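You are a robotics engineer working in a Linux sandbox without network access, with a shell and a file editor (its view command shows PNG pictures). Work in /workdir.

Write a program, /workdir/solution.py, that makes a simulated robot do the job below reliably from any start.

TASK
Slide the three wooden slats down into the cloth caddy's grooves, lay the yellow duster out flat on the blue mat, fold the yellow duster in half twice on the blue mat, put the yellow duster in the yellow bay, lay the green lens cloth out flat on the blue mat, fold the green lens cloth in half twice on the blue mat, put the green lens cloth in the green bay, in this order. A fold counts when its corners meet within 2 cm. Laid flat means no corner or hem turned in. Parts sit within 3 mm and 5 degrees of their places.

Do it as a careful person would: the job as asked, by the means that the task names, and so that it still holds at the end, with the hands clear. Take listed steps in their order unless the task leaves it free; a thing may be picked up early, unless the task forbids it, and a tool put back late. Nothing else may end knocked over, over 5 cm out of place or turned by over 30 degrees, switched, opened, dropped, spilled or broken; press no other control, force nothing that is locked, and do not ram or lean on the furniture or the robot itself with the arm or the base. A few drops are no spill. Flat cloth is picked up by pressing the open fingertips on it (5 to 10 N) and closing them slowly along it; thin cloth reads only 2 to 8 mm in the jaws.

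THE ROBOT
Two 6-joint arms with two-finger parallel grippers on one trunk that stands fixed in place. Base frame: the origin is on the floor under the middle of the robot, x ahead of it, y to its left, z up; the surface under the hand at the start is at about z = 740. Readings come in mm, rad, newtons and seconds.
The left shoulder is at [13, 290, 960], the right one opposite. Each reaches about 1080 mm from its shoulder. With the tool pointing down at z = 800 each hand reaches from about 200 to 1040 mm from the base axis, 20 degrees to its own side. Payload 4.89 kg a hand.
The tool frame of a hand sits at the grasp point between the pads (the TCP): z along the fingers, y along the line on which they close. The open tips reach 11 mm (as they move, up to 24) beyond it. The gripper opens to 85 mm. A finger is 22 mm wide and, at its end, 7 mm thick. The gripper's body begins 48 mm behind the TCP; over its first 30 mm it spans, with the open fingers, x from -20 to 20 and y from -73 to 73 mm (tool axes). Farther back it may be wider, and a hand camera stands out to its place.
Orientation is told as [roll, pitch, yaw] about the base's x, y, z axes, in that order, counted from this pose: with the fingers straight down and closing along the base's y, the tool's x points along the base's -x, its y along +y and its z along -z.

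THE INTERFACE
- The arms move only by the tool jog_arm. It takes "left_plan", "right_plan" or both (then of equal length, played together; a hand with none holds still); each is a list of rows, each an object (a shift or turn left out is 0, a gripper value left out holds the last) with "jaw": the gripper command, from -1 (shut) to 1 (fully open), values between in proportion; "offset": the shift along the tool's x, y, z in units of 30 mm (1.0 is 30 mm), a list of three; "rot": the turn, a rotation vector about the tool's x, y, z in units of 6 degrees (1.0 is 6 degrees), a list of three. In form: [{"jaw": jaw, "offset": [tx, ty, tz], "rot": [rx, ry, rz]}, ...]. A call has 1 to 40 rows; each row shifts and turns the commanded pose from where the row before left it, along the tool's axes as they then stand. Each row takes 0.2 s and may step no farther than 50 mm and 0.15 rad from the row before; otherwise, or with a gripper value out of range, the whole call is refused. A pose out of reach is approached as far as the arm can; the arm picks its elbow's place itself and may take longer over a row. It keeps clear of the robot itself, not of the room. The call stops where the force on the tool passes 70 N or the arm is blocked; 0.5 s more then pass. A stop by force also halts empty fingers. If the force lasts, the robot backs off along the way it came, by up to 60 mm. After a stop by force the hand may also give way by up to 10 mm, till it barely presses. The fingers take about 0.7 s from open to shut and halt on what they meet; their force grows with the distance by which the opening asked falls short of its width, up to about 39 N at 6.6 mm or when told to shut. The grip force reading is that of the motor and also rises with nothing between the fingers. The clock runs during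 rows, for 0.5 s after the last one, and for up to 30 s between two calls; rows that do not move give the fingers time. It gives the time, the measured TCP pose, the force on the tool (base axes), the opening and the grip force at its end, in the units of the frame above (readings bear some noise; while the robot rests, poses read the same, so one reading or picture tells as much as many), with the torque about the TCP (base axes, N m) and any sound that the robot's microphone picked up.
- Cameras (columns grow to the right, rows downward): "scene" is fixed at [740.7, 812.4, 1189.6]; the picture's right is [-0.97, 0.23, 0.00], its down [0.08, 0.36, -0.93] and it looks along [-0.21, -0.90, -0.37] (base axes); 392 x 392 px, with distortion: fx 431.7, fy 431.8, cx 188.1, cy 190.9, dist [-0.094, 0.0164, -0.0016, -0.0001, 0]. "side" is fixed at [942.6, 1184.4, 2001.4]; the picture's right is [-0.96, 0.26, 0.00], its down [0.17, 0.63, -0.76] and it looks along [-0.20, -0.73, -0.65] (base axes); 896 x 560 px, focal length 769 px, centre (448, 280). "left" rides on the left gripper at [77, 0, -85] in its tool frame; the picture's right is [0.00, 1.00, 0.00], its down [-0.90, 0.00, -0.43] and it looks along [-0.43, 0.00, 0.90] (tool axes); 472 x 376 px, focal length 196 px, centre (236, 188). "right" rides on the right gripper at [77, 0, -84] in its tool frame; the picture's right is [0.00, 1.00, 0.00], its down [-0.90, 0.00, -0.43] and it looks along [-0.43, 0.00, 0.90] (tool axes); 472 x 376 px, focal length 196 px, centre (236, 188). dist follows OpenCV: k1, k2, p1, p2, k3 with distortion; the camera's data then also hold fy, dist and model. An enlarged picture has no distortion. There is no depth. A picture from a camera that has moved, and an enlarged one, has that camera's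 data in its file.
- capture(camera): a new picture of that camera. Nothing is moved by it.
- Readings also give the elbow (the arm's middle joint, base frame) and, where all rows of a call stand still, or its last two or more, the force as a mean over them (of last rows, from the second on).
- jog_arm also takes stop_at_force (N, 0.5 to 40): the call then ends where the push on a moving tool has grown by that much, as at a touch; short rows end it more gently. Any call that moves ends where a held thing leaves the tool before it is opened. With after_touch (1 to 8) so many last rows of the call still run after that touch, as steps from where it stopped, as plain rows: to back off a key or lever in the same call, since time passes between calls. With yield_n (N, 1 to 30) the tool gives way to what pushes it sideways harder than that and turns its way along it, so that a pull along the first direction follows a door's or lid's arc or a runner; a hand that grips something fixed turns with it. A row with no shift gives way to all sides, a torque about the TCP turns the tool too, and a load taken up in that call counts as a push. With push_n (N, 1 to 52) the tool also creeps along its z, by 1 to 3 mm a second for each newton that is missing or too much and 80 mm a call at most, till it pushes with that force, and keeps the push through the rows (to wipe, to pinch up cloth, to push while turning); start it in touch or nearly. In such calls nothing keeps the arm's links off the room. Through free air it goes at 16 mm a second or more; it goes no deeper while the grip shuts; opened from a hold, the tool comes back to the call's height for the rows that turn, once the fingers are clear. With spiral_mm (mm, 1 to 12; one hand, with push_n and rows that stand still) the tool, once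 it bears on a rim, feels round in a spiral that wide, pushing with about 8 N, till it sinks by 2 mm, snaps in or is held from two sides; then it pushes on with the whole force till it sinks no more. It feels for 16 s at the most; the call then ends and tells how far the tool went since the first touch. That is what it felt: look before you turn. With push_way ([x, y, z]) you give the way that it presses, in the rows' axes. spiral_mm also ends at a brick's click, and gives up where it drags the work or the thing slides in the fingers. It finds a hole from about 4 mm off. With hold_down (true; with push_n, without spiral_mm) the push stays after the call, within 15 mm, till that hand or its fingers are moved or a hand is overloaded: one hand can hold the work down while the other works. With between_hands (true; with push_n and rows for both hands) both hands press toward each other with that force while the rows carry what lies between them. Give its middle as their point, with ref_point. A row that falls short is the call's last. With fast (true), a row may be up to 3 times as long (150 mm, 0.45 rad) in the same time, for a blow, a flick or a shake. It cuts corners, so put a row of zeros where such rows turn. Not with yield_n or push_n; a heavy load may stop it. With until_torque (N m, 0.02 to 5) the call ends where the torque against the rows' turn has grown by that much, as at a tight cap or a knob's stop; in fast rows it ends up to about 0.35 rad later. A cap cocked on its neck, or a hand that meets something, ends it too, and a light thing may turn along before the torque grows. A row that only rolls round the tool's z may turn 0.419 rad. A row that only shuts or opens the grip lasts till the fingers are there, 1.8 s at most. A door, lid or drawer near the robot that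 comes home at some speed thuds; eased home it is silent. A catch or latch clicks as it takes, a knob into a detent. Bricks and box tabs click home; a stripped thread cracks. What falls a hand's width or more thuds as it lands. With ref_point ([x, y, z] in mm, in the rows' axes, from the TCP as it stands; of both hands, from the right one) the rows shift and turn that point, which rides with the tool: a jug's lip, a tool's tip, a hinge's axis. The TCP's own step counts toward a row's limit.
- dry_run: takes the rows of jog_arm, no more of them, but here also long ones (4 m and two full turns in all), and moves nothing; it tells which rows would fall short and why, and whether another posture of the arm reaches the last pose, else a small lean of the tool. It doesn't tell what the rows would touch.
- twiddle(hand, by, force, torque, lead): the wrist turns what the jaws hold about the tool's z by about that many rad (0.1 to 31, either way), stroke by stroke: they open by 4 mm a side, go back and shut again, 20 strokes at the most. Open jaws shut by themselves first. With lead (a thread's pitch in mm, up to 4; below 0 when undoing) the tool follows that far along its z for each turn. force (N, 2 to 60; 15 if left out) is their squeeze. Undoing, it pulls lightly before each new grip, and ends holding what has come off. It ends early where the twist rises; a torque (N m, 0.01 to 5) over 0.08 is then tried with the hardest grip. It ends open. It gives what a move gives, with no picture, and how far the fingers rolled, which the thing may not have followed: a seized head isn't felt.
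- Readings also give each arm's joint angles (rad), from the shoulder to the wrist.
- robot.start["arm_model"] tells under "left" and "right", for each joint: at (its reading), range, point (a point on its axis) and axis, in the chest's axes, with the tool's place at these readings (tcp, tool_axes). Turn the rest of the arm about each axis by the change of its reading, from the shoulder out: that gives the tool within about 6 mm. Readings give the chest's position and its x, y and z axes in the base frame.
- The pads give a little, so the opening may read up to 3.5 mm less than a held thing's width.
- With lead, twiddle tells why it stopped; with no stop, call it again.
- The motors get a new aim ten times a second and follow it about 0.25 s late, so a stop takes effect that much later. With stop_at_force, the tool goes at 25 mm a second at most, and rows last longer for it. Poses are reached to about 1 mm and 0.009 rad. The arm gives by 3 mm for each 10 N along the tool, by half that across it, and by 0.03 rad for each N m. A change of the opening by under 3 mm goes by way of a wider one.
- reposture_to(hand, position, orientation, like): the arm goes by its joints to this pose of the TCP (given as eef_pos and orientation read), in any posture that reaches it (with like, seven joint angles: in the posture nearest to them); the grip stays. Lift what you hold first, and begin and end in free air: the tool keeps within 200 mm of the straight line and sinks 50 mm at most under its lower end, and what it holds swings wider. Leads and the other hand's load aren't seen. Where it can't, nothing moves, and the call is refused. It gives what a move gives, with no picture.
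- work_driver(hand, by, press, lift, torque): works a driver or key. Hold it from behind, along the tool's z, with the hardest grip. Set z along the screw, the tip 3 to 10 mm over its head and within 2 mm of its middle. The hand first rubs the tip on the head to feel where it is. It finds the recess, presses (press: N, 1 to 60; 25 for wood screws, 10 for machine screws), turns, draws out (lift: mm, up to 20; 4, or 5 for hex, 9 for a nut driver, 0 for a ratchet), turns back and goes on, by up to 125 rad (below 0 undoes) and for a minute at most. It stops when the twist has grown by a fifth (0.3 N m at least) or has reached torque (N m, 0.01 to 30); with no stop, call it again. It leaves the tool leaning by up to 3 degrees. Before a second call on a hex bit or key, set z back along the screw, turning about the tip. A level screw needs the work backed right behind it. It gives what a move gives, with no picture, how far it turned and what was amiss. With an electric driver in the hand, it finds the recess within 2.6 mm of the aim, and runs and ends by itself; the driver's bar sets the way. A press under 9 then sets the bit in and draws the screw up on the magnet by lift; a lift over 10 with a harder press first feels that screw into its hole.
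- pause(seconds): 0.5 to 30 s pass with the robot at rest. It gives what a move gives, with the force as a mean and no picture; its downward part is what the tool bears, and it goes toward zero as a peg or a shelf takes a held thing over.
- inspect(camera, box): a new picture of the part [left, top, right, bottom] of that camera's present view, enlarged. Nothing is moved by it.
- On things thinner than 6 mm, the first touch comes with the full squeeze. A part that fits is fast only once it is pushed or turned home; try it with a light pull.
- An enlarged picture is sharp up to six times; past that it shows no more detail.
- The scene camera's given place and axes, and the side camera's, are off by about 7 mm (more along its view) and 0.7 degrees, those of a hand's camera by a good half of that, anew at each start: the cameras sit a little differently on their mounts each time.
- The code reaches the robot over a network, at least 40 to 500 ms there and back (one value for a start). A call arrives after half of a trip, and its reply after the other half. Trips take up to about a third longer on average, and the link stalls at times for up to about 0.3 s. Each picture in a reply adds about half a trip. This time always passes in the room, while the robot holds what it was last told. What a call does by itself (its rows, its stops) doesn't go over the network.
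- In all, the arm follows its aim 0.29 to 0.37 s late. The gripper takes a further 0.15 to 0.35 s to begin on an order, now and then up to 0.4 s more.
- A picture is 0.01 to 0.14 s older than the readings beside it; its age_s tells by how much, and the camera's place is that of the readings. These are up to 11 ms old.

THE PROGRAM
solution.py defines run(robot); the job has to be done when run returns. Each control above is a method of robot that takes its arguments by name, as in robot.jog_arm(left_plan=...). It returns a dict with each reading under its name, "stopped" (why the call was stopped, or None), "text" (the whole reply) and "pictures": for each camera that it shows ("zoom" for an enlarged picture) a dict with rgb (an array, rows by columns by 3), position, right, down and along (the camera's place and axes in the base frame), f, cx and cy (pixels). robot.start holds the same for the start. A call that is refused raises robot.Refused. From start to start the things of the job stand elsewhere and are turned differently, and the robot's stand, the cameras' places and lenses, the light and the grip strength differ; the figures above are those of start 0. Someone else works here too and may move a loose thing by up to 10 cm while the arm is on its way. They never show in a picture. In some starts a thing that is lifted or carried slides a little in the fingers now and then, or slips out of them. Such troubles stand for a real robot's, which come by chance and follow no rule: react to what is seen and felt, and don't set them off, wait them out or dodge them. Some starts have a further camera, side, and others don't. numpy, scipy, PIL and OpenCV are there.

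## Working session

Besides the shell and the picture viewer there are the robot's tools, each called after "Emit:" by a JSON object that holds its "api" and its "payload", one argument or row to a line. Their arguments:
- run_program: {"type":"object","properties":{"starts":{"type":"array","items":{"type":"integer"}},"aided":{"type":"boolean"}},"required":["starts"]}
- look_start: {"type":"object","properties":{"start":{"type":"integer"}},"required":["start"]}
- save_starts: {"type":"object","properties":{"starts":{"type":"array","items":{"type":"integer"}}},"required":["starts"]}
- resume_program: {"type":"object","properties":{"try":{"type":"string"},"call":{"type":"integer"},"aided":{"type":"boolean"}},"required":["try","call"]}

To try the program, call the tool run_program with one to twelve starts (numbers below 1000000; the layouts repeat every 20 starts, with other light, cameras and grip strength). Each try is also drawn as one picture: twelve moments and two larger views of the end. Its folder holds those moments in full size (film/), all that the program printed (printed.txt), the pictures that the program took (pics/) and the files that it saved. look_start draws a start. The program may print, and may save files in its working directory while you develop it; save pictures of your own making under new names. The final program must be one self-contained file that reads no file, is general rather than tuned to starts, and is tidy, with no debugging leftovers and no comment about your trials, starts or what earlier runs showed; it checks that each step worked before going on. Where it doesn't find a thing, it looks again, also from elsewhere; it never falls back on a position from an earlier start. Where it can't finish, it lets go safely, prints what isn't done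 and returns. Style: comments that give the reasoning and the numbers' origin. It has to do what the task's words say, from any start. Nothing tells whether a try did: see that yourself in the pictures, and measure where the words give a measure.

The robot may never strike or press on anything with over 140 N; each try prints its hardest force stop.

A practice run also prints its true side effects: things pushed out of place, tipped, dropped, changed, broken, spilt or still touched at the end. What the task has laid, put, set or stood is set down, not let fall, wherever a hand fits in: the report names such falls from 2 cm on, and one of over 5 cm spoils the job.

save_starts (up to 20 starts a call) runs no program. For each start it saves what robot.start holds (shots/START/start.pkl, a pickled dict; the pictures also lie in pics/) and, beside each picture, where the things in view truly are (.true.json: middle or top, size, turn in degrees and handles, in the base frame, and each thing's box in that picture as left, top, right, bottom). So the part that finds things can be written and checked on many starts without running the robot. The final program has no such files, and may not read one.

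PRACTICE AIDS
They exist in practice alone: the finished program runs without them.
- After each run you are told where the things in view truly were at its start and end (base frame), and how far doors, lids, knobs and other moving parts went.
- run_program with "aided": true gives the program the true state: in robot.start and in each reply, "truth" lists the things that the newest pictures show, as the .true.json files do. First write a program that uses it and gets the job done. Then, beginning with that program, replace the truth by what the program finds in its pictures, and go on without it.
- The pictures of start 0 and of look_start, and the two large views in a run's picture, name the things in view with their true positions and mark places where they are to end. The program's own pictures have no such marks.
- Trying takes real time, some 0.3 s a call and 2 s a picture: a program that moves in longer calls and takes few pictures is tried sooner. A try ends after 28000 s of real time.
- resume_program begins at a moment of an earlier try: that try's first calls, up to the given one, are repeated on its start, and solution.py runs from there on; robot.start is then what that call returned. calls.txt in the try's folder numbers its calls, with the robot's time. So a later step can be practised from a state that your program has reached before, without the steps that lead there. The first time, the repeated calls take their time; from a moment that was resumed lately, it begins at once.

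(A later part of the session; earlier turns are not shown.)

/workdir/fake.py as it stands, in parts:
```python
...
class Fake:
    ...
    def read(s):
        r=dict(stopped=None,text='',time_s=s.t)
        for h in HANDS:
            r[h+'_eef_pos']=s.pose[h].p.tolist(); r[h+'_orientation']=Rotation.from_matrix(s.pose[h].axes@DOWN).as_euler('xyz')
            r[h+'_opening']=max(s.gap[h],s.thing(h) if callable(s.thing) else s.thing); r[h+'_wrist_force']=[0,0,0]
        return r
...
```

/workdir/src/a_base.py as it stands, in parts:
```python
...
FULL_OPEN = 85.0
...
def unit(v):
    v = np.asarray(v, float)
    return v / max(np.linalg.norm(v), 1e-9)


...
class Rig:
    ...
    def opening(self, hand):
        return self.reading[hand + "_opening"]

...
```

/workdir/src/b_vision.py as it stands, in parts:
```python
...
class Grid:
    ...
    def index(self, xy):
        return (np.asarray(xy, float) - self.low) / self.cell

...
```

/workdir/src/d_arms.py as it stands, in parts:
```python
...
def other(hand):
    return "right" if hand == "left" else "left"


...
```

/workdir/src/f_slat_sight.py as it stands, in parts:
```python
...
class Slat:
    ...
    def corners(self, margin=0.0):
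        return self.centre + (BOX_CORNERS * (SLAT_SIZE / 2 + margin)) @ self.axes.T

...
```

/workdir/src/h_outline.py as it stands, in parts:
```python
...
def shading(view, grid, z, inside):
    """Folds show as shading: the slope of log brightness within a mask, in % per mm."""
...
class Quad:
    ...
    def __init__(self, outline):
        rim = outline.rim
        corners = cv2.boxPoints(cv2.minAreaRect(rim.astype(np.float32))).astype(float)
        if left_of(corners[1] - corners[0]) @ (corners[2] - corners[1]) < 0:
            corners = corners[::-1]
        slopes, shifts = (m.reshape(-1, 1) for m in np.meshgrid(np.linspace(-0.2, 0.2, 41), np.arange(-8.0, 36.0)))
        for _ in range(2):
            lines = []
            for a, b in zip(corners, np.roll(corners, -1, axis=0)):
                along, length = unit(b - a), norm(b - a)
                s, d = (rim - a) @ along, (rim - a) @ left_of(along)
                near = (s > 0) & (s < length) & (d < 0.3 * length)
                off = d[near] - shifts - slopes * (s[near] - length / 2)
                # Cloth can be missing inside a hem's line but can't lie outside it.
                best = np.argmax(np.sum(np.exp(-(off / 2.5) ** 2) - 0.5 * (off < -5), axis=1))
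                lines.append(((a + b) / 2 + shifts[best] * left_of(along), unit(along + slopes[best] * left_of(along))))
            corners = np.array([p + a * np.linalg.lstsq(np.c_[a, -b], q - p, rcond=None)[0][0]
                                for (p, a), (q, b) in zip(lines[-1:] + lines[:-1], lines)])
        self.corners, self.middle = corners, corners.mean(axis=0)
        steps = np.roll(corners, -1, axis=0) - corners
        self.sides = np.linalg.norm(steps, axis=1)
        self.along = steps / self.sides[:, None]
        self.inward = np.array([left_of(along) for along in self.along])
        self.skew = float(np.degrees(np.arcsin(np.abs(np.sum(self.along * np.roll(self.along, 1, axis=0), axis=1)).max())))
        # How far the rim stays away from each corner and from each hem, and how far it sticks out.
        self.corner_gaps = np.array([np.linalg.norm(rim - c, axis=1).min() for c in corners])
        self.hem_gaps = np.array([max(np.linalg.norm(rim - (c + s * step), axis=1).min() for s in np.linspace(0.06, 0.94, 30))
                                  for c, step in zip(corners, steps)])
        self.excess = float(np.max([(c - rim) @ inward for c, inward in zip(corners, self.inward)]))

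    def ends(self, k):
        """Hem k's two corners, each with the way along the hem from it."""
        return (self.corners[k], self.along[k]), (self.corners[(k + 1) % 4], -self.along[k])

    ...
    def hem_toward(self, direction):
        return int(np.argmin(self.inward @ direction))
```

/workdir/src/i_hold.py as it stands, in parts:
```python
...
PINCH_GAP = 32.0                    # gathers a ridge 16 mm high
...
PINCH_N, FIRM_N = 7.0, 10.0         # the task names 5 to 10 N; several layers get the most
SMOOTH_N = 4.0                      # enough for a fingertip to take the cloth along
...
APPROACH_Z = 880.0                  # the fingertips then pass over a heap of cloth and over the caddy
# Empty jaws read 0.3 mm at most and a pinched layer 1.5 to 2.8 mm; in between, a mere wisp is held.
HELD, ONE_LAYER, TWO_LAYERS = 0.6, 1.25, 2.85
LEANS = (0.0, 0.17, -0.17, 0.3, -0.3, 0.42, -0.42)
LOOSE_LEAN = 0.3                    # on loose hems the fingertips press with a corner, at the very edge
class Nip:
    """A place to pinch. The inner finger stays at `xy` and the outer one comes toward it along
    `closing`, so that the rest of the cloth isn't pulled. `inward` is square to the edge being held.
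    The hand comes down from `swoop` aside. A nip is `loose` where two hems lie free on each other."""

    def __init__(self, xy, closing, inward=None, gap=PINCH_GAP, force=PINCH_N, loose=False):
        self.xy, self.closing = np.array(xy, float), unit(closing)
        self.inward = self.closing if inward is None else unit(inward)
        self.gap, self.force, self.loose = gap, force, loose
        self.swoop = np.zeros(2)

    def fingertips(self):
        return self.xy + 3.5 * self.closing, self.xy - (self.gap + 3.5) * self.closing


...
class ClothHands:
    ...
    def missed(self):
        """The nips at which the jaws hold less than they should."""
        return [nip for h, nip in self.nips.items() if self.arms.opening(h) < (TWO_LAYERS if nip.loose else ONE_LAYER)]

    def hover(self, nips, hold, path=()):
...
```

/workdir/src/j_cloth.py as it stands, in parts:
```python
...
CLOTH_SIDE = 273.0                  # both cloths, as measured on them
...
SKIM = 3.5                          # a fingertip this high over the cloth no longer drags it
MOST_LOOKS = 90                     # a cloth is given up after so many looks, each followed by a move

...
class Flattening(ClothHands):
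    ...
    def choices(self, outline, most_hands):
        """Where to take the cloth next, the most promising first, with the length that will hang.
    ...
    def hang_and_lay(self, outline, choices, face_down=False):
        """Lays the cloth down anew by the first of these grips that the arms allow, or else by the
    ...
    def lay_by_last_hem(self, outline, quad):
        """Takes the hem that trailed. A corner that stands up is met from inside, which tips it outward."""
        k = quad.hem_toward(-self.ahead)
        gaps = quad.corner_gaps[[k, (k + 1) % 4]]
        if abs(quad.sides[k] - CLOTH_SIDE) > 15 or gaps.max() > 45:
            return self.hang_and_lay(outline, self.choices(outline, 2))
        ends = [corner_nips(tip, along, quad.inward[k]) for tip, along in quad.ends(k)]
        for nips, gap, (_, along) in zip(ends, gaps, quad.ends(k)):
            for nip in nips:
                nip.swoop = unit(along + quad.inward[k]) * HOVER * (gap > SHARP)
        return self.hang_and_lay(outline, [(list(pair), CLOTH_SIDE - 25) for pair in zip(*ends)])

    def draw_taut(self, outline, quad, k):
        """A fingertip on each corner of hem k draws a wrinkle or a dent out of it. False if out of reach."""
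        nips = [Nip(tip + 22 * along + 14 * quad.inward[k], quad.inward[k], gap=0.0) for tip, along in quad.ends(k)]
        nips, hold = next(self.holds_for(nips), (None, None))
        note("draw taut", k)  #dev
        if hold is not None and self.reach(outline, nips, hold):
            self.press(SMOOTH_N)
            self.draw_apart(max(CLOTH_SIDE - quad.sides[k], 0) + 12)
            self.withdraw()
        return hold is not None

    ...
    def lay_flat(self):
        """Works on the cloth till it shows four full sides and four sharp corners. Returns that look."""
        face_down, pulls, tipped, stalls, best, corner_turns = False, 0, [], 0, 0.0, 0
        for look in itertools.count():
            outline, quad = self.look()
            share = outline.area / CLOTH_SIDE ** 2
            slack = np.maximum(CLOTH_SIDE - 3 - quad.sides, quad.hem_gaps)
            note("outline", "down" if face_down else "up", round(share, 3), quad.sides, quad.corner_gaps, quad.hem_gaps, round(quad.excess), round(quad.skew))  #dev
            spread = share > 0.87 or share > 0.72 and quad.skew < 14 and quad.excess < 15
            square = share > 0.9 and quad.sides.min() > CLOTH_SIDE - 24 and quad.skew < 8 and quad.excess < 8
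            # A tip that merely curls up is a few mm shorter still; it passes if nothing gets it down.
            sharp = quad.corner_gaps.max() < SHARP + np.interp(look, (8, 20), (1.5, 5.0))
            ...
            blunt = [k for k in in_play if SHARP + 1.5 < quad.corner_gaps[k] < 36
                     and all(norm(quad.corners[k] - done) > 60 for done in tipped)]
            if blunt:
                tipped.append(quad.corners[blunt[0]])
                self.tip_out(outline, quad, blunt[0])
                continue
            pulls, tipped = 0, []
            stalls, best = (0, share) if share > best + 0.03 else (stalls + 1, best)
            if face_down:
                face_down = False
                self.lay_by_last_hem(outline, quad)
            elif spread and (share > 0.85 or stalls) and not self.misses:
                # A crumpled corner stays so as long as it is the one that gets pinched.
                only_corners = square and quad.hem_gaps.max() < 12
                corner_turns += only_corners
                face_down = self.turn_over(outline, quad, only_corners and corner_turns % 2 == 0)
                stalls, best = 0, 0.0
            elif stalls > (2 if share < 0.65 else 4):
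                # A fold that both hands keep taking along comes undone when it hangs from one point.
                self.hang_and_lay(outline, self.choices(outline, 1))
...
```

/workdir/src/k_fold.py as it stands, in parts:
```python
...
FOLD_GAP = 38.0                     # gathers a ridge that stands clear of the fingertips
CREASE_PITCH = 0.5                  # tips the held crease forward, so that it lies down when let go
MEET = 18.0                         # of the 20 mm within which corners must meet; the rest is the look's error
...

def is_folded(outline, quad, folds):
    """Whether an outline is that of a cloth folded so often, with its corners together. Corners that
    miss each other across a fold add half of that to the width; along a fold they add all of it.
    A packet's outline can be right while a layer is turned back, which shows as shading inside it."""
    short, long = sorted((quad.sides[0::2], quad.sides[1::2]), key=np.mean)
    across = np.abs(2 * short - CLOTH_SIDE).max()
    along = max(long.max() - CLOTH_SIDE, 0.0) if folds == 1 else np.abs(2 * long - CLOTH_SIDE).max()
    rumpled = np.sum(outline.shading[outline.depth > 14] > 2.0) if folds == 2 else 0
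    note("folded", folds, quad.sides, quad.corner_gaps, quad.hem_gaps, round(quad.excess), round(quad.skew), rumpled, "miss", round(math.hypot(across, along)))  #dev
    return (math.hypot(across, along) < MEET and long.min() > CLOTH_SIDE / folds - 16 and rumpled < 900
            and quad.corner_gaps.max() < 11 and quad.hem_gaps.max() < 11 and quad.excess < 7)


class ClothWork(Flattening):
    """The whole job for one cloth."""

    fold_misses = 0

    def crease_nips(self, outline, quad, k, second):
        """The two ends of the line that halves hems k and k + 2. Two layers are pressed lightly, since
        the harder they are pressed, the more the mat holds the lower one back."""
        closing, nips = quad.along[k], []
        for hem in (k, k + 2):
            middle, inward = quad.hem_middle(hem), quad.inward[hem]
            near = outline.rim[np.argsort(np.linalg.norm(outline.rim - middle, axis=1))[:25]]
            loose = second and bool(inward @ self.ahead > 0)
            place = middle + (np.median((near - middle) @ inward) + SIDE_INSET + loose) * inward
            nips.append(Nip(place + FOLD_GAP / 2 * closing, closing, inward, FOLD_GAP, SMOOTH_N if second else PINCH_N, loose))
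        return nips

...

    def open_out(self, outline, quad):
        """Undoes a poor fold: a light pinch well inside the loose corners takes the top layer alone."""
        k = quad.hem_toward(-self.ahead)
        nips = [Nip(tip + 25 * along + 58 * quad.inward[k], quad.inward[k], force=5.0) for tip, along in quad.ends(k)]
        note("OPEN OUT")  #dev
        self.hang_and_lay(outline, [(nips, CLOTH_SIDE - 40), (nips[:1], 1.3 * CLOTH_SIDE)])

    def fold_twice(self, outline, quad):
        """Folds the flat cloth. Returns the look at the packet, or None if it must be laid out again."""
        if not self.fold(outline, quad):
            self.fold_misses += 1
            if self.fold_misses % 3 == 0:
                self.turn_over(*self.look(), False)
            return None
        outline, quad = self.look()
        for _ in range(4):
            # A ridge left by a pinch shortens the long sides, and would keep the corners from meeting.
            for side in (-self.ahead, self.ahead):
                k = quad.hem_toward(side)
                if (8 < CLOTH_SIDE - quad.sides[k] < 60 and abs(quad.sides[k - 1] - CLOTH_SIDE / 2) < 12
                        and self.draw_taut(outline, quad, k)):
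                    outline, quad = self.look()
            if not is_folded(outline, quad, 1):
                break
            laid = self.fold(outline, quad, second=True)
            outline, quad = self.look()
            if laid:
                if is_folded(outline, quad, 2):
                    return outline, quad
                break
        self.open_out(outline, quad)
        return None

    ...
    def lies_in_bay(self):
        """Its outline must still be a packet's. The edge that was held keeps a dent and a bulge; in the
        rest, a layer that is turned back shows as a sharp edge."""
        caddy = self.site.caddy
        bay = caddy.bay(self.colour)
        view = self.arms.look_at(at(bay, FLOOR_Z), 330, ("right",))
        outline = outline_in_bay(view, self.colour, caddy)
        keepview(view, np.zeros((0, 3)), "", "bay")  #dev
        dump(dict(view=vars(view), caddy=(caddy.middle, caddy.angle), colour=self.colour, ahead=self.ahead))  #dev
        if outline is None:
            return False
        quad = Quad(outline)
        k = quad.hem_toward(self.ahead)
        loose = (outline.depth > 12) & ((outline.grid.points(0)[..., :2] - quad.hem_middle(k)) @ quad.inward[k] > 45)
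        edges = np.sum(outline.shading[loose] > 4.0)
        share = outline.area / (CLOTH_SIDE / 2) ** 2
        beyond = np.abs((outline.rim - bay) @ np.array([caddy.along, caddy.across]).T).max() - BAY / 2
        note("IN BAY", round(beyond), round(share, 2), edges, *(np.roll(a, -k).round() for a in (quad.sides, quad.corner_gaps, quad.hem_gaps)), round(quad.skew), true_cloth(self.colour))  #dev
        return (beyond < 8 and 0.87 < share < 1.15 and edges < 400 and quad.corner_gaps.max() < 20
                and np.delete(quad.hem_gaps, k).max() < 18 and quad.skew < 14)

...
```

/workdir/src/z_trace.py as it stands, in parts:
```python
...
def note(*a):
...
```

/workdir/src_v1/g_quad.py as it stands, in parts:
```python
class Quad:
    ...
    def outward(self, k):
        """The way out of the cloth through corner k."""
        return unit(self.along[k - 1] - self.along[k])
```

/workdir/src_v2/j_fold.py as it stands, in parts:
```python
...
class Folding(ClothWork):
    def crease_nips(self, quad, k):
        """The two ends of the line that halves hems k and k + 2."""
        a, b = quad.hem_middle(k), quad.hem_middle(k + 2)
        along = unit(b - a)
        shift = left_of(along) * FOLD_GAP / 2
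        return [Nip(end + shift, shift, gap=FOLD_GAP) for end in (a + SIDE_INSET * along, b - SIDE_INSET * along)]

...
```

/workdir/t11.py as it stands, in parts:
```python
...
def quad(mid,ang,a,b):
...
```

```bash
cd /workdir; cp -r src src_v7; python3 - <<'EOF'
import re
def sub(f, a, b):
    s = open(f).read(); assert s.count(a) == 1, (f, a, s.count(a)); open(f, 'w').write(s.replace(a, b))
f = 'src/i_hold.py'
sub(f, '''# Empty jaws read 0.3 mm at most and a pinched layer 1.5 to 2.8 mm; in between, a mere wisp is held.
HELD, ONE_LAYER, TWO_LAYERS = 0.6, 1.25, 2.85
''', '''# Empty jaws read 0.3 mm at most, a pinched layer 1.5 to 2.6 mm and two layers up to 6.2 mm.
HELD, ONE_LAYER, TWO_LAYERS, PLEATED = 0.6, 1.25, 2.65, 6.8
''')
sub(f, '''    The hand comes down from `swoop` aside. A nip is `loose` where two hems lie free on each other."""

    def __init__(self, xy, closing, inward=None, gap=PINCH_GAP, force=PINCH_N, loose=False):
        self.xy, self.closing = np.array(xy, float), unit(closing)
        self.inward = self.closing if inward is None else unit(inward)
        self.gap, self.force, self.loose = gap, force, loose
        self.swoop = np.zeros(2)
''', '''    The hand comes down from `swoop` aside. A nip is `loose` where two hems lie free on each other.
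    The shut jaws have to read within `thickness`."""

    def __init__(self, xy, closing, inward=None, gap=PINCH_GAP, force=PINCH_N):
        self.xy, self.closing = np.array(xy, float), unit(closing)
        self.inward = self.closing if inward is None else unit(inward)
        self.gap, self.force = gap, force
        self.swoop, self.loose, self.thickness = np.zeros(2), False, (ONE_LAYER, FULL_OPEN)
''')
sub(f, '''        """The nips at which the jaws hold less than they should."""
        return [nip for h, nip in self.nips.items() if self.arms.opening(h) < (TWO_LAYERS if nip.loose else ONE_LAYER)]
''', '''        """The nips at which the jaws don't hold what they should."""
        return [nip for h, nip in self.nips.items() if not nip.thickness[0] < self.arms.opening(h) < nip.thickness[1]]
''')
f = 'src/h_outline.py'
sub(f, '''        self.along = steps / self.sides[:, None]
''', '''        self.area = self.sides[0::2].mean() * self.sides[1::2].mean()
        self.along = steps / self.sides[:, None]
''')
f = 'src/j_cloth.py'
sub(f, 'MOST_LOOKS = 90  ', 'MOST_LOOKS = 120 ')
sub(f, '''        """Takes the hem that trailed. A corner that stands up is met from inside, which tips it outward."""
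        k = quad.hem_toward(-self.ahead)
        gaps = quad.corner_gaps[[k, (k + 1) % 4]]
        if abs(quad.sides[k] - CLOTH_SIDE) > 15 or gaps.max() > 45:
            return self.hang_and_lay(outline, self.choices(outline, 2))
''', '''        """Takes the hem that trailed; at the other end, turning the cloth over has left a flap.
        A corner that stands up is met from inside, which tips it outward."""
        k = quad.hem_toward(-self.ahead)
        gaps = quad.corner_gaps[[k, (k + 1) % 4]]
        if self.misses or abs(quad.sides[k] - CLOTH_SIDE) > 15 or gaps.max() > 45:
            flap = np.max(outline.rim @ self.ahead) - 70
            return self.hang_and_lay(outline, [(nips, drop) for nips, drop in self.choices(outline, 2)
                                               if all(nip.xy @ self.ahead < flap for nip in nips)])
''')
sub(f, '''    def draw_taut(self, outline, quad, k):''', '''    def peel(self, outline, quad, k):
        """Opens a doubled cloth: a firm pinch well inside hem k takes the top layer, and the mat keeps the rest."""
        nips = [Nip(tip + 25 * along + 58 * quad.inward[k], quad.inward[k], force=FIRM_N) for tip, along in quad.ends(k)]
        note("OPEN OUT")  #dev
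        self.hang_and_lay(outline, [(nips, CLOTH_SIDE - 40), (nips[:1], 1.3 * CLOTH_SIDE)])

    def draw_taut(self, outline, quad, k):''')
sub(f, '''        face_down, pulls, tipped, stalls, best, corner_turns = False, 0, [], 0, 0.0, 0
''', '''        face_down, peeling, tipped = False, True, []
        pulls = stalls = best = corner_turns = 0
''')
sub(f, '''            if face_down:
                face_down = False
                self.lay_by_last_hem(outline, quad)
''', '''            # The corners of a neatly doubled cloth are no use; every other time, it is peeled instead.
            peeling = not peeling and share < 0.56 and outline.area > 0.85 * quad.area
            if face_down:
                face_down = not self.lay_by_last_hem(outline, quad) and 0 < len(self.misses) < 5
            elif peeling:
                self.peel(outline, quad, int(np.argmax(quad.sides + 40 * quad.inward @ self.ahead)))
''')
f = 'src/k_fold.py'
sub(f, '''CREASE_PITCH = 0.5 ''', '''LIGHT_N = 2.5                       # the harder two layers are pressed, the more the mat holds the lower one back
CREASE_PITCH = 0.5 ''')
s = open(f).read()
a = s.index('def is_folded'); b = s.index('class ClothWork')
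s = s[:a] + s[b:]
s = s.replace('''    def crease_nips(self''', '''    def is_folded(self, outline, quad, folds):
        """Whether an outline is that of a cloth folded so often, with its corners together. Corners that
        miss each other across a fold add half of that to the width; along a fold they add all of it.
        The crease's ends are rounder than corners. A packet's outline can be right while a layer is
        turned back, which shows as shading inside it."""
        short, long = sorted((quad.sides[0::2], quad.sides[1::2]), key=np.mean)
        across = np.abs(2 * short - CLOTH_SIDE).max()
        along = max(long.max() - CLOTH_SIDE, 0.0) if folds == 1 else np.abs(2 * long - CLOTH_SIDE).max()
        rumpled = np.sum(outline.shading[outline.depth > 14] > 2.0) if folds == 2 else 0
        gaps = np.roll(quad.corner_gaps, -quad.hem_toward(self.ahead))
        note("folded", folds, quad.sides, gaps, quad.hem_gaps, round(quad.excess), round(quad.skew), rumpled, "miss", round(math.hypot(across, along)))  #dev
        return (math.hypot(across, along) < MEET and long.min() > CLOTH_SIDE / folds - 16 and rumpled < 900
                and np.all(gaps < (18, 18, 11, 11)) and quad.hem_gaps.max() < 11 and quad.excess < 7)

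    def crease_nips(self''')
s = re.sub(r'(?<![.\w])is_folded\(outline', 'self.is_folded(outline', s)
open(f, 'w').write(s)
sub(f, '''        """The two ends of the line that halves hems k and k + 2. Two layers are pressed lightly, since
        the harder they are pressed, the more the mat holds the lower one back."""
''', '''        """The two ends of the line that halves hems k and k + 2."""
''')
sub(f, '''            nips.append(Nip(place + FOLD_GAP / 2 * closing, closing, inward, FOLD_GAP, SMOOTH_N if second else PINCH_N, loose))
''', '''            nip = Nip(place + FOLD_GAP / 2 * closing, closing, inward, FOLD_GAP)
            if second:
                nip.force, nip.loose, nip.thickness = LIGHT_N, loose, (TWO_LAYERS, PLEATED)
            nips.append(nip)
''')
s = open(f).read()
a = s.index('    def open_out'); b = s.index('    def fold_twice')
s = s[:a] + s[b:]
s = s.replace('self.open_out(outline, quad)', 'self.peel(outline, quad, quad.hem_toward(-self.ahead))')
s = s.replace('edges < 400', 'edges < 150')
open(f, 'w').write(s)
EOF
grep -h "folded" runs/037*/log.txt | cut -c1-150; cat dbl.py; cat fake.py | head -80
```

```text
#t=1472 folded 1 [136.  280.3 139.  272. ] [1.8 3.6 7.4 0.5] [1.7 3.2 2.  2.3] 2 3 0 miss 9
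#t=355 folded 1 [137.8 270.6 129.5 278.7] [1.5 4.1 4.  3.4] [1.3 2.2 2.4 2.7] 3 3 0 miss 15
#t=398 folded 1 [131.  273.8 139.3 279.2] [0.9 1.5 5.1 1.9] [1.4 2.9 4.5 3.2] 3 2 0 miss 13
#t=432 folded 2 [133.7 140.1 145.7 132. ] [7.5 2.9 6.5 3. ] [4.3 1.9 3.5 2.5] 3 6 1242 miss 21
#t=548 folded 1 [134.8 278.6 137.6 274.5] [1.1 2.4 7.4 0.8] [1.1 2.8 2.6 2. ] 2 2 0 miss 7
#t=581 folded 2 [137.5 137.1 146.  140.4] [2.7 1.6 5.5 9.1] [1.4 1.2 1.6 8. ] 1 5 0 miss 20
#t=1181 folded 1 [130.3 273.4 138.4 272.2] [6.6 2.3 3.7 2.6] [1.1 1.2 1.3 9.1] 1 2 0 miss 12
#t=1214 folded 2 [137.8 139.2 137.8 139.2] [1.9 1.5 3.8 1.8] [1.6 1.5 1.6 1.1] 1 1 0 miss 6
#t=556 folded 1 [136.4 278.  136.3 275.3] [1.3 3.5 2.4 0.7] [1.3 2.1 1.2 1.2] 2 1 0 miss 5
#t=591 folded 2 [137.  140.2 137.  138.8] [1.  2.  2.9 0.8] [1.  1.2 1.5 1.6] 2 1 0 miss 7
#t=1050 folded 1 [138.1 280.9 135.3 275.4] [1.4 3.5 6.5 7.6] [1.4 2.9 1.7 1.3] 1 2 0 miss 9
#t=1082 folded 1 [137.1 273.4 134.4 274.8] [2.3 1.4 4.3 7. ] [1.2 1.6 1.8 1.3] 1 1 0 miss 5
#t=1120 folded 2 [150.  138.5 139.  135.6] [3.2 6.5 7.6 1.4] [5.2 1.  4.6 2.3] 1 3 280 miss 27
#t=223 folded 1 [135.7 273.7 135.7 276.4] [2.9 1.3 0.9 1.1] [1.3 1.3 1.5 1.4] 1 1 0 miss 4
#t=253 folded 2 [138.4 137.  139.8 138.4] [1.1 3.6 1.1 2.4] [1.7 1.8 1.6 1.2] 2 1 0 miss 8
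#t=456 folded 1 [137.9 279.4 135.2 275.3] [1.1 2.3 7.  1.1] [1.7 1.9 1.5 1.6] 1 2 0 miss 7
#t=487 folded 2 [137.1 142.4 139.8 139.7] [2.1 3.  4.4 6.9] [1.1 2.1 1.5 5.2] 1 3 0 miss 14
#t=240 folded 1 [136.4 274.8 136.4 273.5] [0.8 1.9 5.7 1.2] [1.5 2.1 1.9 1.3] 2 1 0 miss 2
#t=274 folded 2 [137.9 139.4 135.1 140.7] [2.6 2.1 2.9 1.1] [1.3 1.5 1.3 1.4] 1 2 0 miss 9
#t=463 folded 1 [133.6 280.2 136.2 273.6] [0.5 1.6 4.8 0.4] [1.2 1.5 1.2 3.2] 4 3 0 miss 9
#t=489 folded 1 [134.7 276.2 134.7 274.8] [0.8 1.6 3.1 1. ] [1.1 2.3 1.2 1.2] 3 1 0 miss 5
#t=522 folded 2 [144.9 137.6 140.8 137.7] [2.5 6.1 2.3 1.7] [2.2 1.7 1.6 1. ] 2 2 0 miss 17
#t=415 folded 1 [136.3 273.  136.3 274.4] [1.4 2.2 3.9 0.6] [1.2 1.6 1.3 2. ] 1 1 0 miss 1
#t=442 folded 1 [136.4 266.2 136.6 275.8] [3.6 4.8 1.5 2.9] [1.2 2.2 1.3 2.1] 2 3 0 miss 3
#t=480 folded 2 [163.4 161.1 142.6 133.5] [ 1.4 32.1  2.2  1.2] [24.4 26.6  3.8  1.1] 4 10 606 miss 73
#t=689 folded 1 [133.6 273.8 136.3 273.8] [0.5 1.2 4.1 1.5] [1.1 1.2 1.9 1.6] 3 1 0 miss 6
#t=722 folded 2 [139.9 138.9 137.2 137.5] [2.9 4.8 1.7 2.4] [1.5 3.6 1.3 1.2] 4 1 0 miss 8
#t=1123 folded 1 [137.6 271.7 134.9 278.5] [0.2 3.2 2.1 1.2] [2.2 4.9 1.2 1.2] 2 2 0 miss 6
#t=1154 folded 1 [133.4 268.9 136.1 274.2] [1.5 2.4 4.3 1.5] [1.6 2.2 1.1 1.1] 1 2 0 miss 6
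#t=1185 folded 1 [137.5 266.2 134.3 275.8] [6.1 1.2 7.4 1.8] [1.7 4.  1.6 4.2] 4 5 0 miss 5
#t=1224 folded 2 [125.2 226.4 226.4 131.9] [ 2.5  2.1 79.8  3.6] [ 3.6 68.6 66.8  2.7] 4 42 1162 miss 254
#t=1406 folded 1 [134.5 277.5 137.2 276.2] [10.3  3.6  3.4  1. ] [4.1 2.  1.5 1.3] 2 1 0 miss 6
#t=1434 folded 1 [135.4 274.3 137.9 270.3] [ 2.7 14.5  0.6  3.6] [11.6  1.9  1.4  2.1] 2 5 0 miss 3
#t=239 folded 1 [136.2 276.1 136.2 273.3] [1.3 4.2 3.7 1.2] [2.1 2.3 1.2 1.4] 2 1 0 miss 3
#t=271 folded 1 [136.6 266.4 133.8 274.5] [1.9 3.1 0.9 1.8] [1.9 1.9 1.  1.2] 2 3 0 miss 6
#t=307 folded 2 [139.2 136.7 139.2 138.1] [1.5 0.8 0.4 2.1] [1.3 1.5 1.  1.2] 2 1 0 miss 6
#t=969 folded 1 [135.9 276.  135.9 274.6] [1.6 4.1 4.2 0.5] [2.1 2.1 1.2 1.8] 2 1 0 miss 3
#t=1009 folded 2 [137.5 141.  137.4 138.2] [1.5 3.1 3.  1.3] [1.1 1.1 1.4 1.6] 2 2 27 miss 9
#t=297 folded 1 [137.1 274.5 137.  280. ] [1.3 1.5 4.3 0.8] [2.3 2.5 1.2 1.3] 2 2 0 miss 7
#t=338 folded 1 [137.4 278.9 137.4 278.9] [0.5 1.9 5.  1.5] [1.2 1.4 1.  1.4] 1 1 0 miss 6
#t=367 folded 1 [138.9 272.5 136.1 275.3] [4.9 7.  5.4 2.3] [1.6 4.2 1.4 3.6] 4 2 0 miss 5
#t=399 folded 2 [147.1 147.4 140.3 136. ] [ 2.7  8.3 10.6  1.8] [4.5 2.2 4.2 1.1] 2 5 0 miss 30
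#t=498 folded 1 [139.  271.9 136.3 276. ] [1.5 2.5 3.7 1. ] [1.3 2.2 1.5 1.5] 2 1 0 miss 6
#t=526 folded 2 [137.6 139.9 136.2 139.9] [2.4 1.9 2.6 2.2] [1.7 1.4 1.3 1.6] 2 2 0 miss 7
#t=796 folded 1 [137.6 279.9 137.6 274.4] [1.  3.8 2.7 1.1] [1.2 1.9 1.1 1.2] 1 2 0 miss 7
#t=827 folded 2 [139.  139.4 139.  139.4] [1.8 1.8 0.5 3.2] [1.1 1.4 1.5 1.4] 1 1 0 miss 8
#t=282 folded 1 [135.6 277.5 138.3 277.5] [8.3 4.  1.4 1.8] [1.8 1.2 2.1 3.3] 2 1 0 miss 6
#t=312 folded 2 [140.1 139.9 141.5 139.9] [1.1 3.2 1.3 2.7] [1.8 1.8 1.3 1.3] 1 1 0 miss 12
#t=538 folded 1 [137.3 278.5 137.2 271.7] [1.1 4.3 3.3 0.1] [1.2 2.3 1.6 1.6] 2 2 0 miss 6
#t=568 folded 1 [134.  266.4 136.8 275.9] [3.7 1.1 1.4 3.3] [1.1 2.6 1.  2. ] 3 3 0 miss 6
#t=602 folded 2 [144.3 140.8 141.5 136.5] [0.9 8.5 5.1 1.7] [3.3 2.3 4.  1.6] 3 2 78 miss 18
#t=864 folded 1 [135.3 278.  138.2 272.5] [1.  3.1 3.9 0.5] [1.  3.3 1.3 2. ] 2 2 0 miss 6
#t=906 folded 2 [137.7 141.6 139.  138.8] [1.7 2.  3.  1. ] [1.  1.2 1.1 1.7] 2 2 0 miss 11
#t=1399 folded 1 [134.3 275.  137.1 274.9] [1.9 4.2 4.1 0.3] [1.4 2.  1.6 2.5] 2 3 0 miss 5
#t=1430 folded 1 [134.2 273.6 136.9 274.9] [7.7 7.7 3.8 1.6] [2.2 5.8 2.3 5.7] 5 2 0 miss 5
#t=1463 folded 1 [136.3 270.2 136.2 275.7] [10.1  8.7  2.5  1.1] [2.8 7.  2.  7.2] 5 2 0 miss 3
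#t=259 folded 1 [136.8 274.8 134.  276.1] [1.3 1.9 1.8 5. ] [1.  1.7 3.3 2.8] 3 1 0 miss 6
#t=306 folded 1 [132.5 274.5 146.1 279.3] [ 3.   1.2 12.6  1. ] [ 1.2  3.6 11.2  4.9] 4 6 0 miss 20
#t=483 folded 1 [136.  278.8 135.9 273.3] [0.4 4.7 4.9 0.9] [1.2 2.2 1.1 8.1] 2 2 0 miss 6
#t=519 folded 2 [137.7 141.1 150.3 135.2] [11.9  2.3 13.4  3.8] [7.  7.6 5.6 6.6] 2 5 0 miss 29
#t=795 folded 1 [136.8 278.3 134.  277. ] [ 1.   5.5  3.4 11.7] [1.5 1.2 4.3 2.2] 2 1 0 miss 7
#t=1052 folded 1 [138.3 283.3 131.1 271.9] [ 2.1  4.6 15.6  0.3] [ 4.9  3.2 13.1 17.4] 19 9 0 miss 15
#t=1387 folded 1 [138.  279.1 135.2 273.7] [0.8 1.7 5.5 0.2] [1.5 2.3 1.8 1.5] 2 2 0 miss 7
#t=1416 folded 1 [136.2 274.8 136.2 274.8] [0.9 1.3 5.2 1.4] [1.2 2.4 1.5 1.2] 1 0 0 miss 2
#t=1451 folded 2 [137.6 142.3 138.9 139.6] [2.2 1.7 4.2 1.7] [1.  3.  1.6 1.5] 1 2 22 miss 13
#t=351 folded 1 [136.5 277.1 136.5 275.7] [0.7 4.3 5.  1.9] [1.4 2.4 1.7 1.2] 1 1 0 miss 4
#t=379 folded 1 [137.4 273.  134.7 272.9] [0.6 5.3 4.7 1.9] [1.1 3.3 1.6 1.2] 2 2 0 miss 4
#t=407 folded 1 [138.1 277.2 135.  267.5] [0.5 8.6 5.5 1.9] [1.9 6.  2.3 3.9] 4 5 0 miss 5
#t=440 folded 2 [136.9 139.4 139.8 136.6] [4.1 6.4 1.8 2.2] [2.4 2.  1.2 2.1] 2 2 0 miss 9
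#t=750 folded 1 [134.3 277.  137.1 275.6] [1.5 4.5 4.2 0.2] [1.9 1.7 1.1 1.5] 2 1 0 miss 6
#t=781 folded 1 [133.5 267.9 136.  274.6] [2.6 1.1 4.2 1.7] [1.2 3.1 1.4 1.1] 3 3 0 miss 6
#t=808 folded 1 [132.3 267.3 137.4 275.1] [2.9 1.1 6.8 4.8] [1.1 5.1 3.  3. ] 5 5 0 miss 9
#t=842 folded 2 [144.  149.5 143.1 133.7] [ 1.9 18.5  8.6  3.7] [16.3  9.7  4.2  2.3] 1 6 221 miss 30
#t=1033 folded 1 [135.  273.  134.9 278.4] [13.5  0.9  5.9  6.5] [6.9 3.9 1.4 3. ] 1 2 0 miss 6
#t=1156 folded 1 [134.1 275.8 134.  279.8] [14.3  2.6  4.4  6.9] [7.4 1.6 1.4 3.4] 1 2 0 miss 8
#t=1471 folded 1 [129.4 279.6 129.9 269.3] [0.8 4.4 6.2 2.6] [1.  3.3 2.7 7. ] 8 5 0 miss 16
import glob,re,sys,cv2,numpy as np
sys.path.insert(0,'/workdir'); import os; os.chdir('/tmp/fk')
from solution import colour_classes,YELLOW,GREEN,ndimage
os.chdir('/workdir')
rows=[]
for d in sorted(glob.glob('runs/03[3-7]*')):
    L=[l.strip() for l in open(d+'/log.txt') if l.startswith('#')]
    for i,l in enumerate(L):
        if ' outline up' in l:
            s=float(l.split()[3])
            if s>0.56: continue
            nx=[j for j in range(i+1,min(i+9,len(L))) if ' outline ' in L[j]]
            if not nx: continue
            pin=[x for x in L[i:nx[0]] if 'pinched' in x]
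            if not pin: continue
            v=[float(x) for x in re.findall(r'[\d.]+',pin[0].split(']')[-2])]
            if min(v)<1.25 or any('spot' in x for x in L[max(i-3,0):i]): continue
            n=int(L[i-1].split()[2]); f='%s/o%02d.png'%(d,n); im=cv2.imread(f)
            lab=colour_classes(im[...,::-1].astype(np.float32)/1.15); m=np.isin(lab,(YELLOW,GREEN)); m=ndimage.binary_closing(m,iterations=2)
            p,c=ndimage.label(m); m=ndimage.binary_fill_holes(p==1+np.argmax(ndimage.sum(m,p,range(1,c+1))))
            pts=np.argwhere(m).astype(np.float32); hull=cv2.convexHull(pts); A=m.sum()
            (_,_),(a,b),_=cv2.minAreaRect(hull); tri=cv2.minEnclosingTriangle(hull)[0]
            rows.append((round(max(A/a/b,A/tri),2),round(A/cv2.contourArea(hull),2),s,float(L[nx[0]].split()[3]),v,f))
rows.sort(reverse=True)
for r in rows[:70]: print(*r)
for lo,hi in((0,.7),(.7,.75),(.75,.8),(.8,.84),(.84,.88),(.88,1.1)):
    for n in(1,2):
        r=[x for x in rows if lo<=x[0]<hi and len(x[4])==n]; print(lo,hi,n,len(r),np.mean([x[3]>.6 for x in r]).round(2))
for lo,hi in((0,2.4),(2.4,2.9),(2.9,4),(4,99)):
    r=[x for x in rows if lo<=max(x[4])<hi and len(x[4])==2]; print('open',lo,hi,len(r),np.mean([x[3]>.6 for x in r]).round(2))
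import pickle,sys,numpy as np,os,json,glob,math,time
os.makedirs('/tmp/fk',exist_ok=True); os.chdir('/tmp/fk'); sys.path.insert(0,'/workdir')
import solution as S
from solution import *
def truth(n):
    T={}
    for f in glob.glob('/workdir/shots/%d/pics/*.true.json'%n):
        for t in json.load(open(f))['things']: T[t['name']+(str(t['centre']) if 'slat' in t['name'] else '')]=t
    return T
class Fake:
    class Refused(Exception): pass
    def __init__(s,n):
        s.start=pickle.load(open('/workdir/shots/%d/start.pkl'%n,'rb')); T=truth(n)
        s.pose={h:Pose(s.start[h+'_eef_pos'],DOWN) for h in HANDS}; s.gap=dict.fromkeys(HANDS,85.); s.t=0; s.thing=3.4
        s.mat=Mat(np.array(T['blue mat']['top'][:2]),1300,540,math.radians(T['blue mat']['yaw']))
        y,g=np.array(T['yellow bay']['top'][:2]),np.array(T['green bay']['top'][:2]); s.caddy=Caddy((y+g)/2,heading(g-y))
        s.slats=[Slat.standing(t['centre'][:2],math.radians(t['yaw'])) for k,t in T.items() if 'slat' in k]
        s.polys=[]; s.inbay=None; s.worst=99; s.spare=99
    def read(s):
        r=dict(stopped=None,text='',time_s=s.t)
        for h in HANDS:
            r[h+'_eef_pos']=s.pose[h].p.tolist(); r[h+'_orientation']=Rotation.from_matrix(s.pose[h].axes@DOWN).as_euler('xyz')
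            r[h+'_opening']=max(s.gap[h],s.thing(h) if callable(s.thing) else s.thing); r[h+'_wrist_force']=[0,0,0]
        return r
    def jog_arm(s,left_plan=None,right_plan=None,**k):
        n=len(left_plan or right_plan); assert 1<=n<=40
        for i in range(n):
            for h,pl in(('left',left_plan),('right',right_plan)):
                if pl:
                    assert len(pl)==n
                    row=pl[i]; o=np.array(row.get('offset',[0,0,0]))*30; r=np.array(row.get('rot',[0,0,0]))*math.radians(6)
                    assert norm(o)<=50 and norm(r)<=0.15,(o,r)
                    p=s.pose[h]; s.pose[h]=Pose(p.p+p.axes@o,p.axes@turn(r))
                    if 'jaw' in row: s.gap[h]=(row['jaw']+1)/2*85
            P={h:Posture(h,s.pose[h]) for h in HANDS}; g=P['left'].gap_to(P['right']); sp=min(p.spare for p in P.values())
            if g<min(s.worst,0) or sp<min(s.spare,-8): print('   tight t=%.0f'%s.t,round(g),round(sp),s.pose['left'].p,s.pose['right'].p)
            s.worst=min(s.worst,g); s.spare=min(s.spare,sp)
        s.t+=n*.2+.7; return s.read()
    def pic(s,h,box=None):
        p=s.pose[h]; f,cx,cy,W,H=196.,236.,188.,472,376
        if box: k=2; f*=k; cx=(cx-box[0])*k; cy=(cy-box[1])*k; W,H=(box[2]-box[0])*k,(box[3]-box[1])*k
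        c=dict(position=p.p+p.axes@[77,0,-85],right=p.axes@[0,1,0],down=p.axes@unit([-.9,0,-.43]),along=p.axes@unit([-.43,0,.9]),f=f,cx=cx,cy=cy,rgb=np.zeros((H,W,3),np.uint8))
        v=View(c,np.zeros(6),False); px=np.stack(np.indices((H,W))[::-1],-1)
        im=c['rgb']; im[:]=(170,130,90); P=v.on_level(px,740); im[s.mat.room(P)>0]=(85,115,140)
        P=v.on_level(px,741.5)[...,:2]
        for poly,col in s.polys:
            ins=np.ones((H,W),bool)
            for a,b in zip(poly,np.roll(poly,-1,0)): ins&=(P-a)@left_of(b-a)>0
            im[ins]=col
        P=v.on_level(px,744); im[s.caddy.distance(P)<0]=(200,195,178)
        for col,rgb in((YELLOW,(220,175,28)),(GREEN,(55,130,75))):
            im[np.abs((P[...,:2]-s.caddy.bay(col))@np.array([s.caddy.along,s.caddy.across]).T).max(-1)<80]=rgb
        if s.inbay: im[np.abs((P[...,:2]-s.caddy.bay(s.inbay[0]))@np.array([s.caddy.along,s.caddy.across]).T).max(-1)<70]=s.inbay[1]
        rays=v.rays(px)
        for sl in s.slats:
            o=(v.place-sl.centre)@sl.axes; d=rays@sl.axes+1e-9; t1,t2=(-SLAT_SIZE/2-o)/d,(SLAT_SIZE/2-o)/d
            a,b=np.minimum(t1,t2).max(-1),np.maximum(t1,t2).min(-1); im[(a<b)&(a>0)]=(180,125,82)
        c['rgb']=cv2.GaussianBlur(im,(0,0),.6); return c
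    def capture(s,camera): return dict(s.read(),pictures={camera:s.pic(camera)})
    def inspect(s,camera,box): return dict(s.read(),pictures={'zoom':s.pic(camera if camera in HANDS else 'left',box if camera in HANDS else (0,0,20,20))})
def rect(mid,ang,a,b):
    u,v=way(ang),left_of(way(ang)); return np.array([mid-u*a/2-v*b/2,mid+u*a/2-v*b/2,mid+u*a/2+v*b/2,mid-u*a/2+v*b/2])
def setup(n):
    r=Fake(n); arms=Arms(r); site=Site(arms); site.mat=arms.mat=r.mat; site.caddy=r.caddy; return r,arms,site
def cloth_test(n,colour,extra=False):
    r,arms,site=setup(n); r.slats=[seated_slat(r.caddy,k) for k in(1,0,-1)]
    rgb=(200,155,45) if colour==YELLOW else (60,115,65)
    w=ClothWork(site,colour); m=r.mat.middle
    r.polys=[(rect(m+(-110,160),.5,150,170),rgb)] if colour==YELLOW else [(rect(m+(-80,-530),.2,230,110),rgb)]
    state=[0]
    def after(name,f):
        g=getattr(w,name)
        def h(*a,**k):
            out=g(*a,**k); f(*a,**k); return out
        setattr(w,name,h)
    def laid(*a,**k):
        state[0]+=1; p=rect(w.spot,heading(w.ahead),*{1:(235,273),2:(240,273)}.get(state[0],(273,273)))
        if state[0]==3:
            p=rect(w.spot,heading(w.ahead),273,259)
        r.polys=[(p,rgb)]
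```

```bash
cd /workdir; ls runs/037_start45 | head -50; sed -n 100,112p runs/037_start45/calls.txt | cut -c1-400; ls runs/037_start45/pics | head; ls runs/037_start45/pics | wc -l; cat runs/037_start45/pics/$(ls runs/037_start45/pics | grep json | tail -1); du -sh runs; df -h . | tail -1
```

```text
calls.txt
film
film.png
log.txt
o01.png
o02.png
o03.png
o04.png
o05_up.png
o06.png
o07_grip.png
o08_carry.png
o09_laid.png
o10.pkl
o10_bay.png
o11.png
o12.png
o13.png
o14.png
o15_skim.png
o16.png
o17.png
o18.png
o19_up.png
o20.png
o21_grip.png
o22_carry.png
o23_laid.png
o24.pkl
o24_bay.png
pics
printed.txt
solution.py
100 148.9 s jog_arm
101 151.6 s jog_arm
102 152.8 s jog_arm
103 154.4 s jog_arm
104 160.1 s jog_arm
105 160.1 s inspect
106 166.1 s jog_arm
107 166.2 s capture
108 166.2 s capture
109 167.5 s jog_arm
110 168.7 s jog_arm
111 172.0 s jog_arm
112 173.1 s jog_arm
000_left.json
000_left.png
000_right.json
000_right.png
000_scene.json
000_scene.png
000_side.json
000_side.png
002_left.json
002_left.png
178
{"position": [479.2, -187.0, 1068.8], "right": [0.0034, 1.0, -0.004], "down": [0.9065, -0.0015, 0.4222], "along": [0.4222, -0.0051, -0.9065], "f": 360.4, "cx": 236.0, "cy": 346.5, "age_s": 0.081}1.5G	runs
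/dev/vda        252G  3.1G   79G   4% /
```

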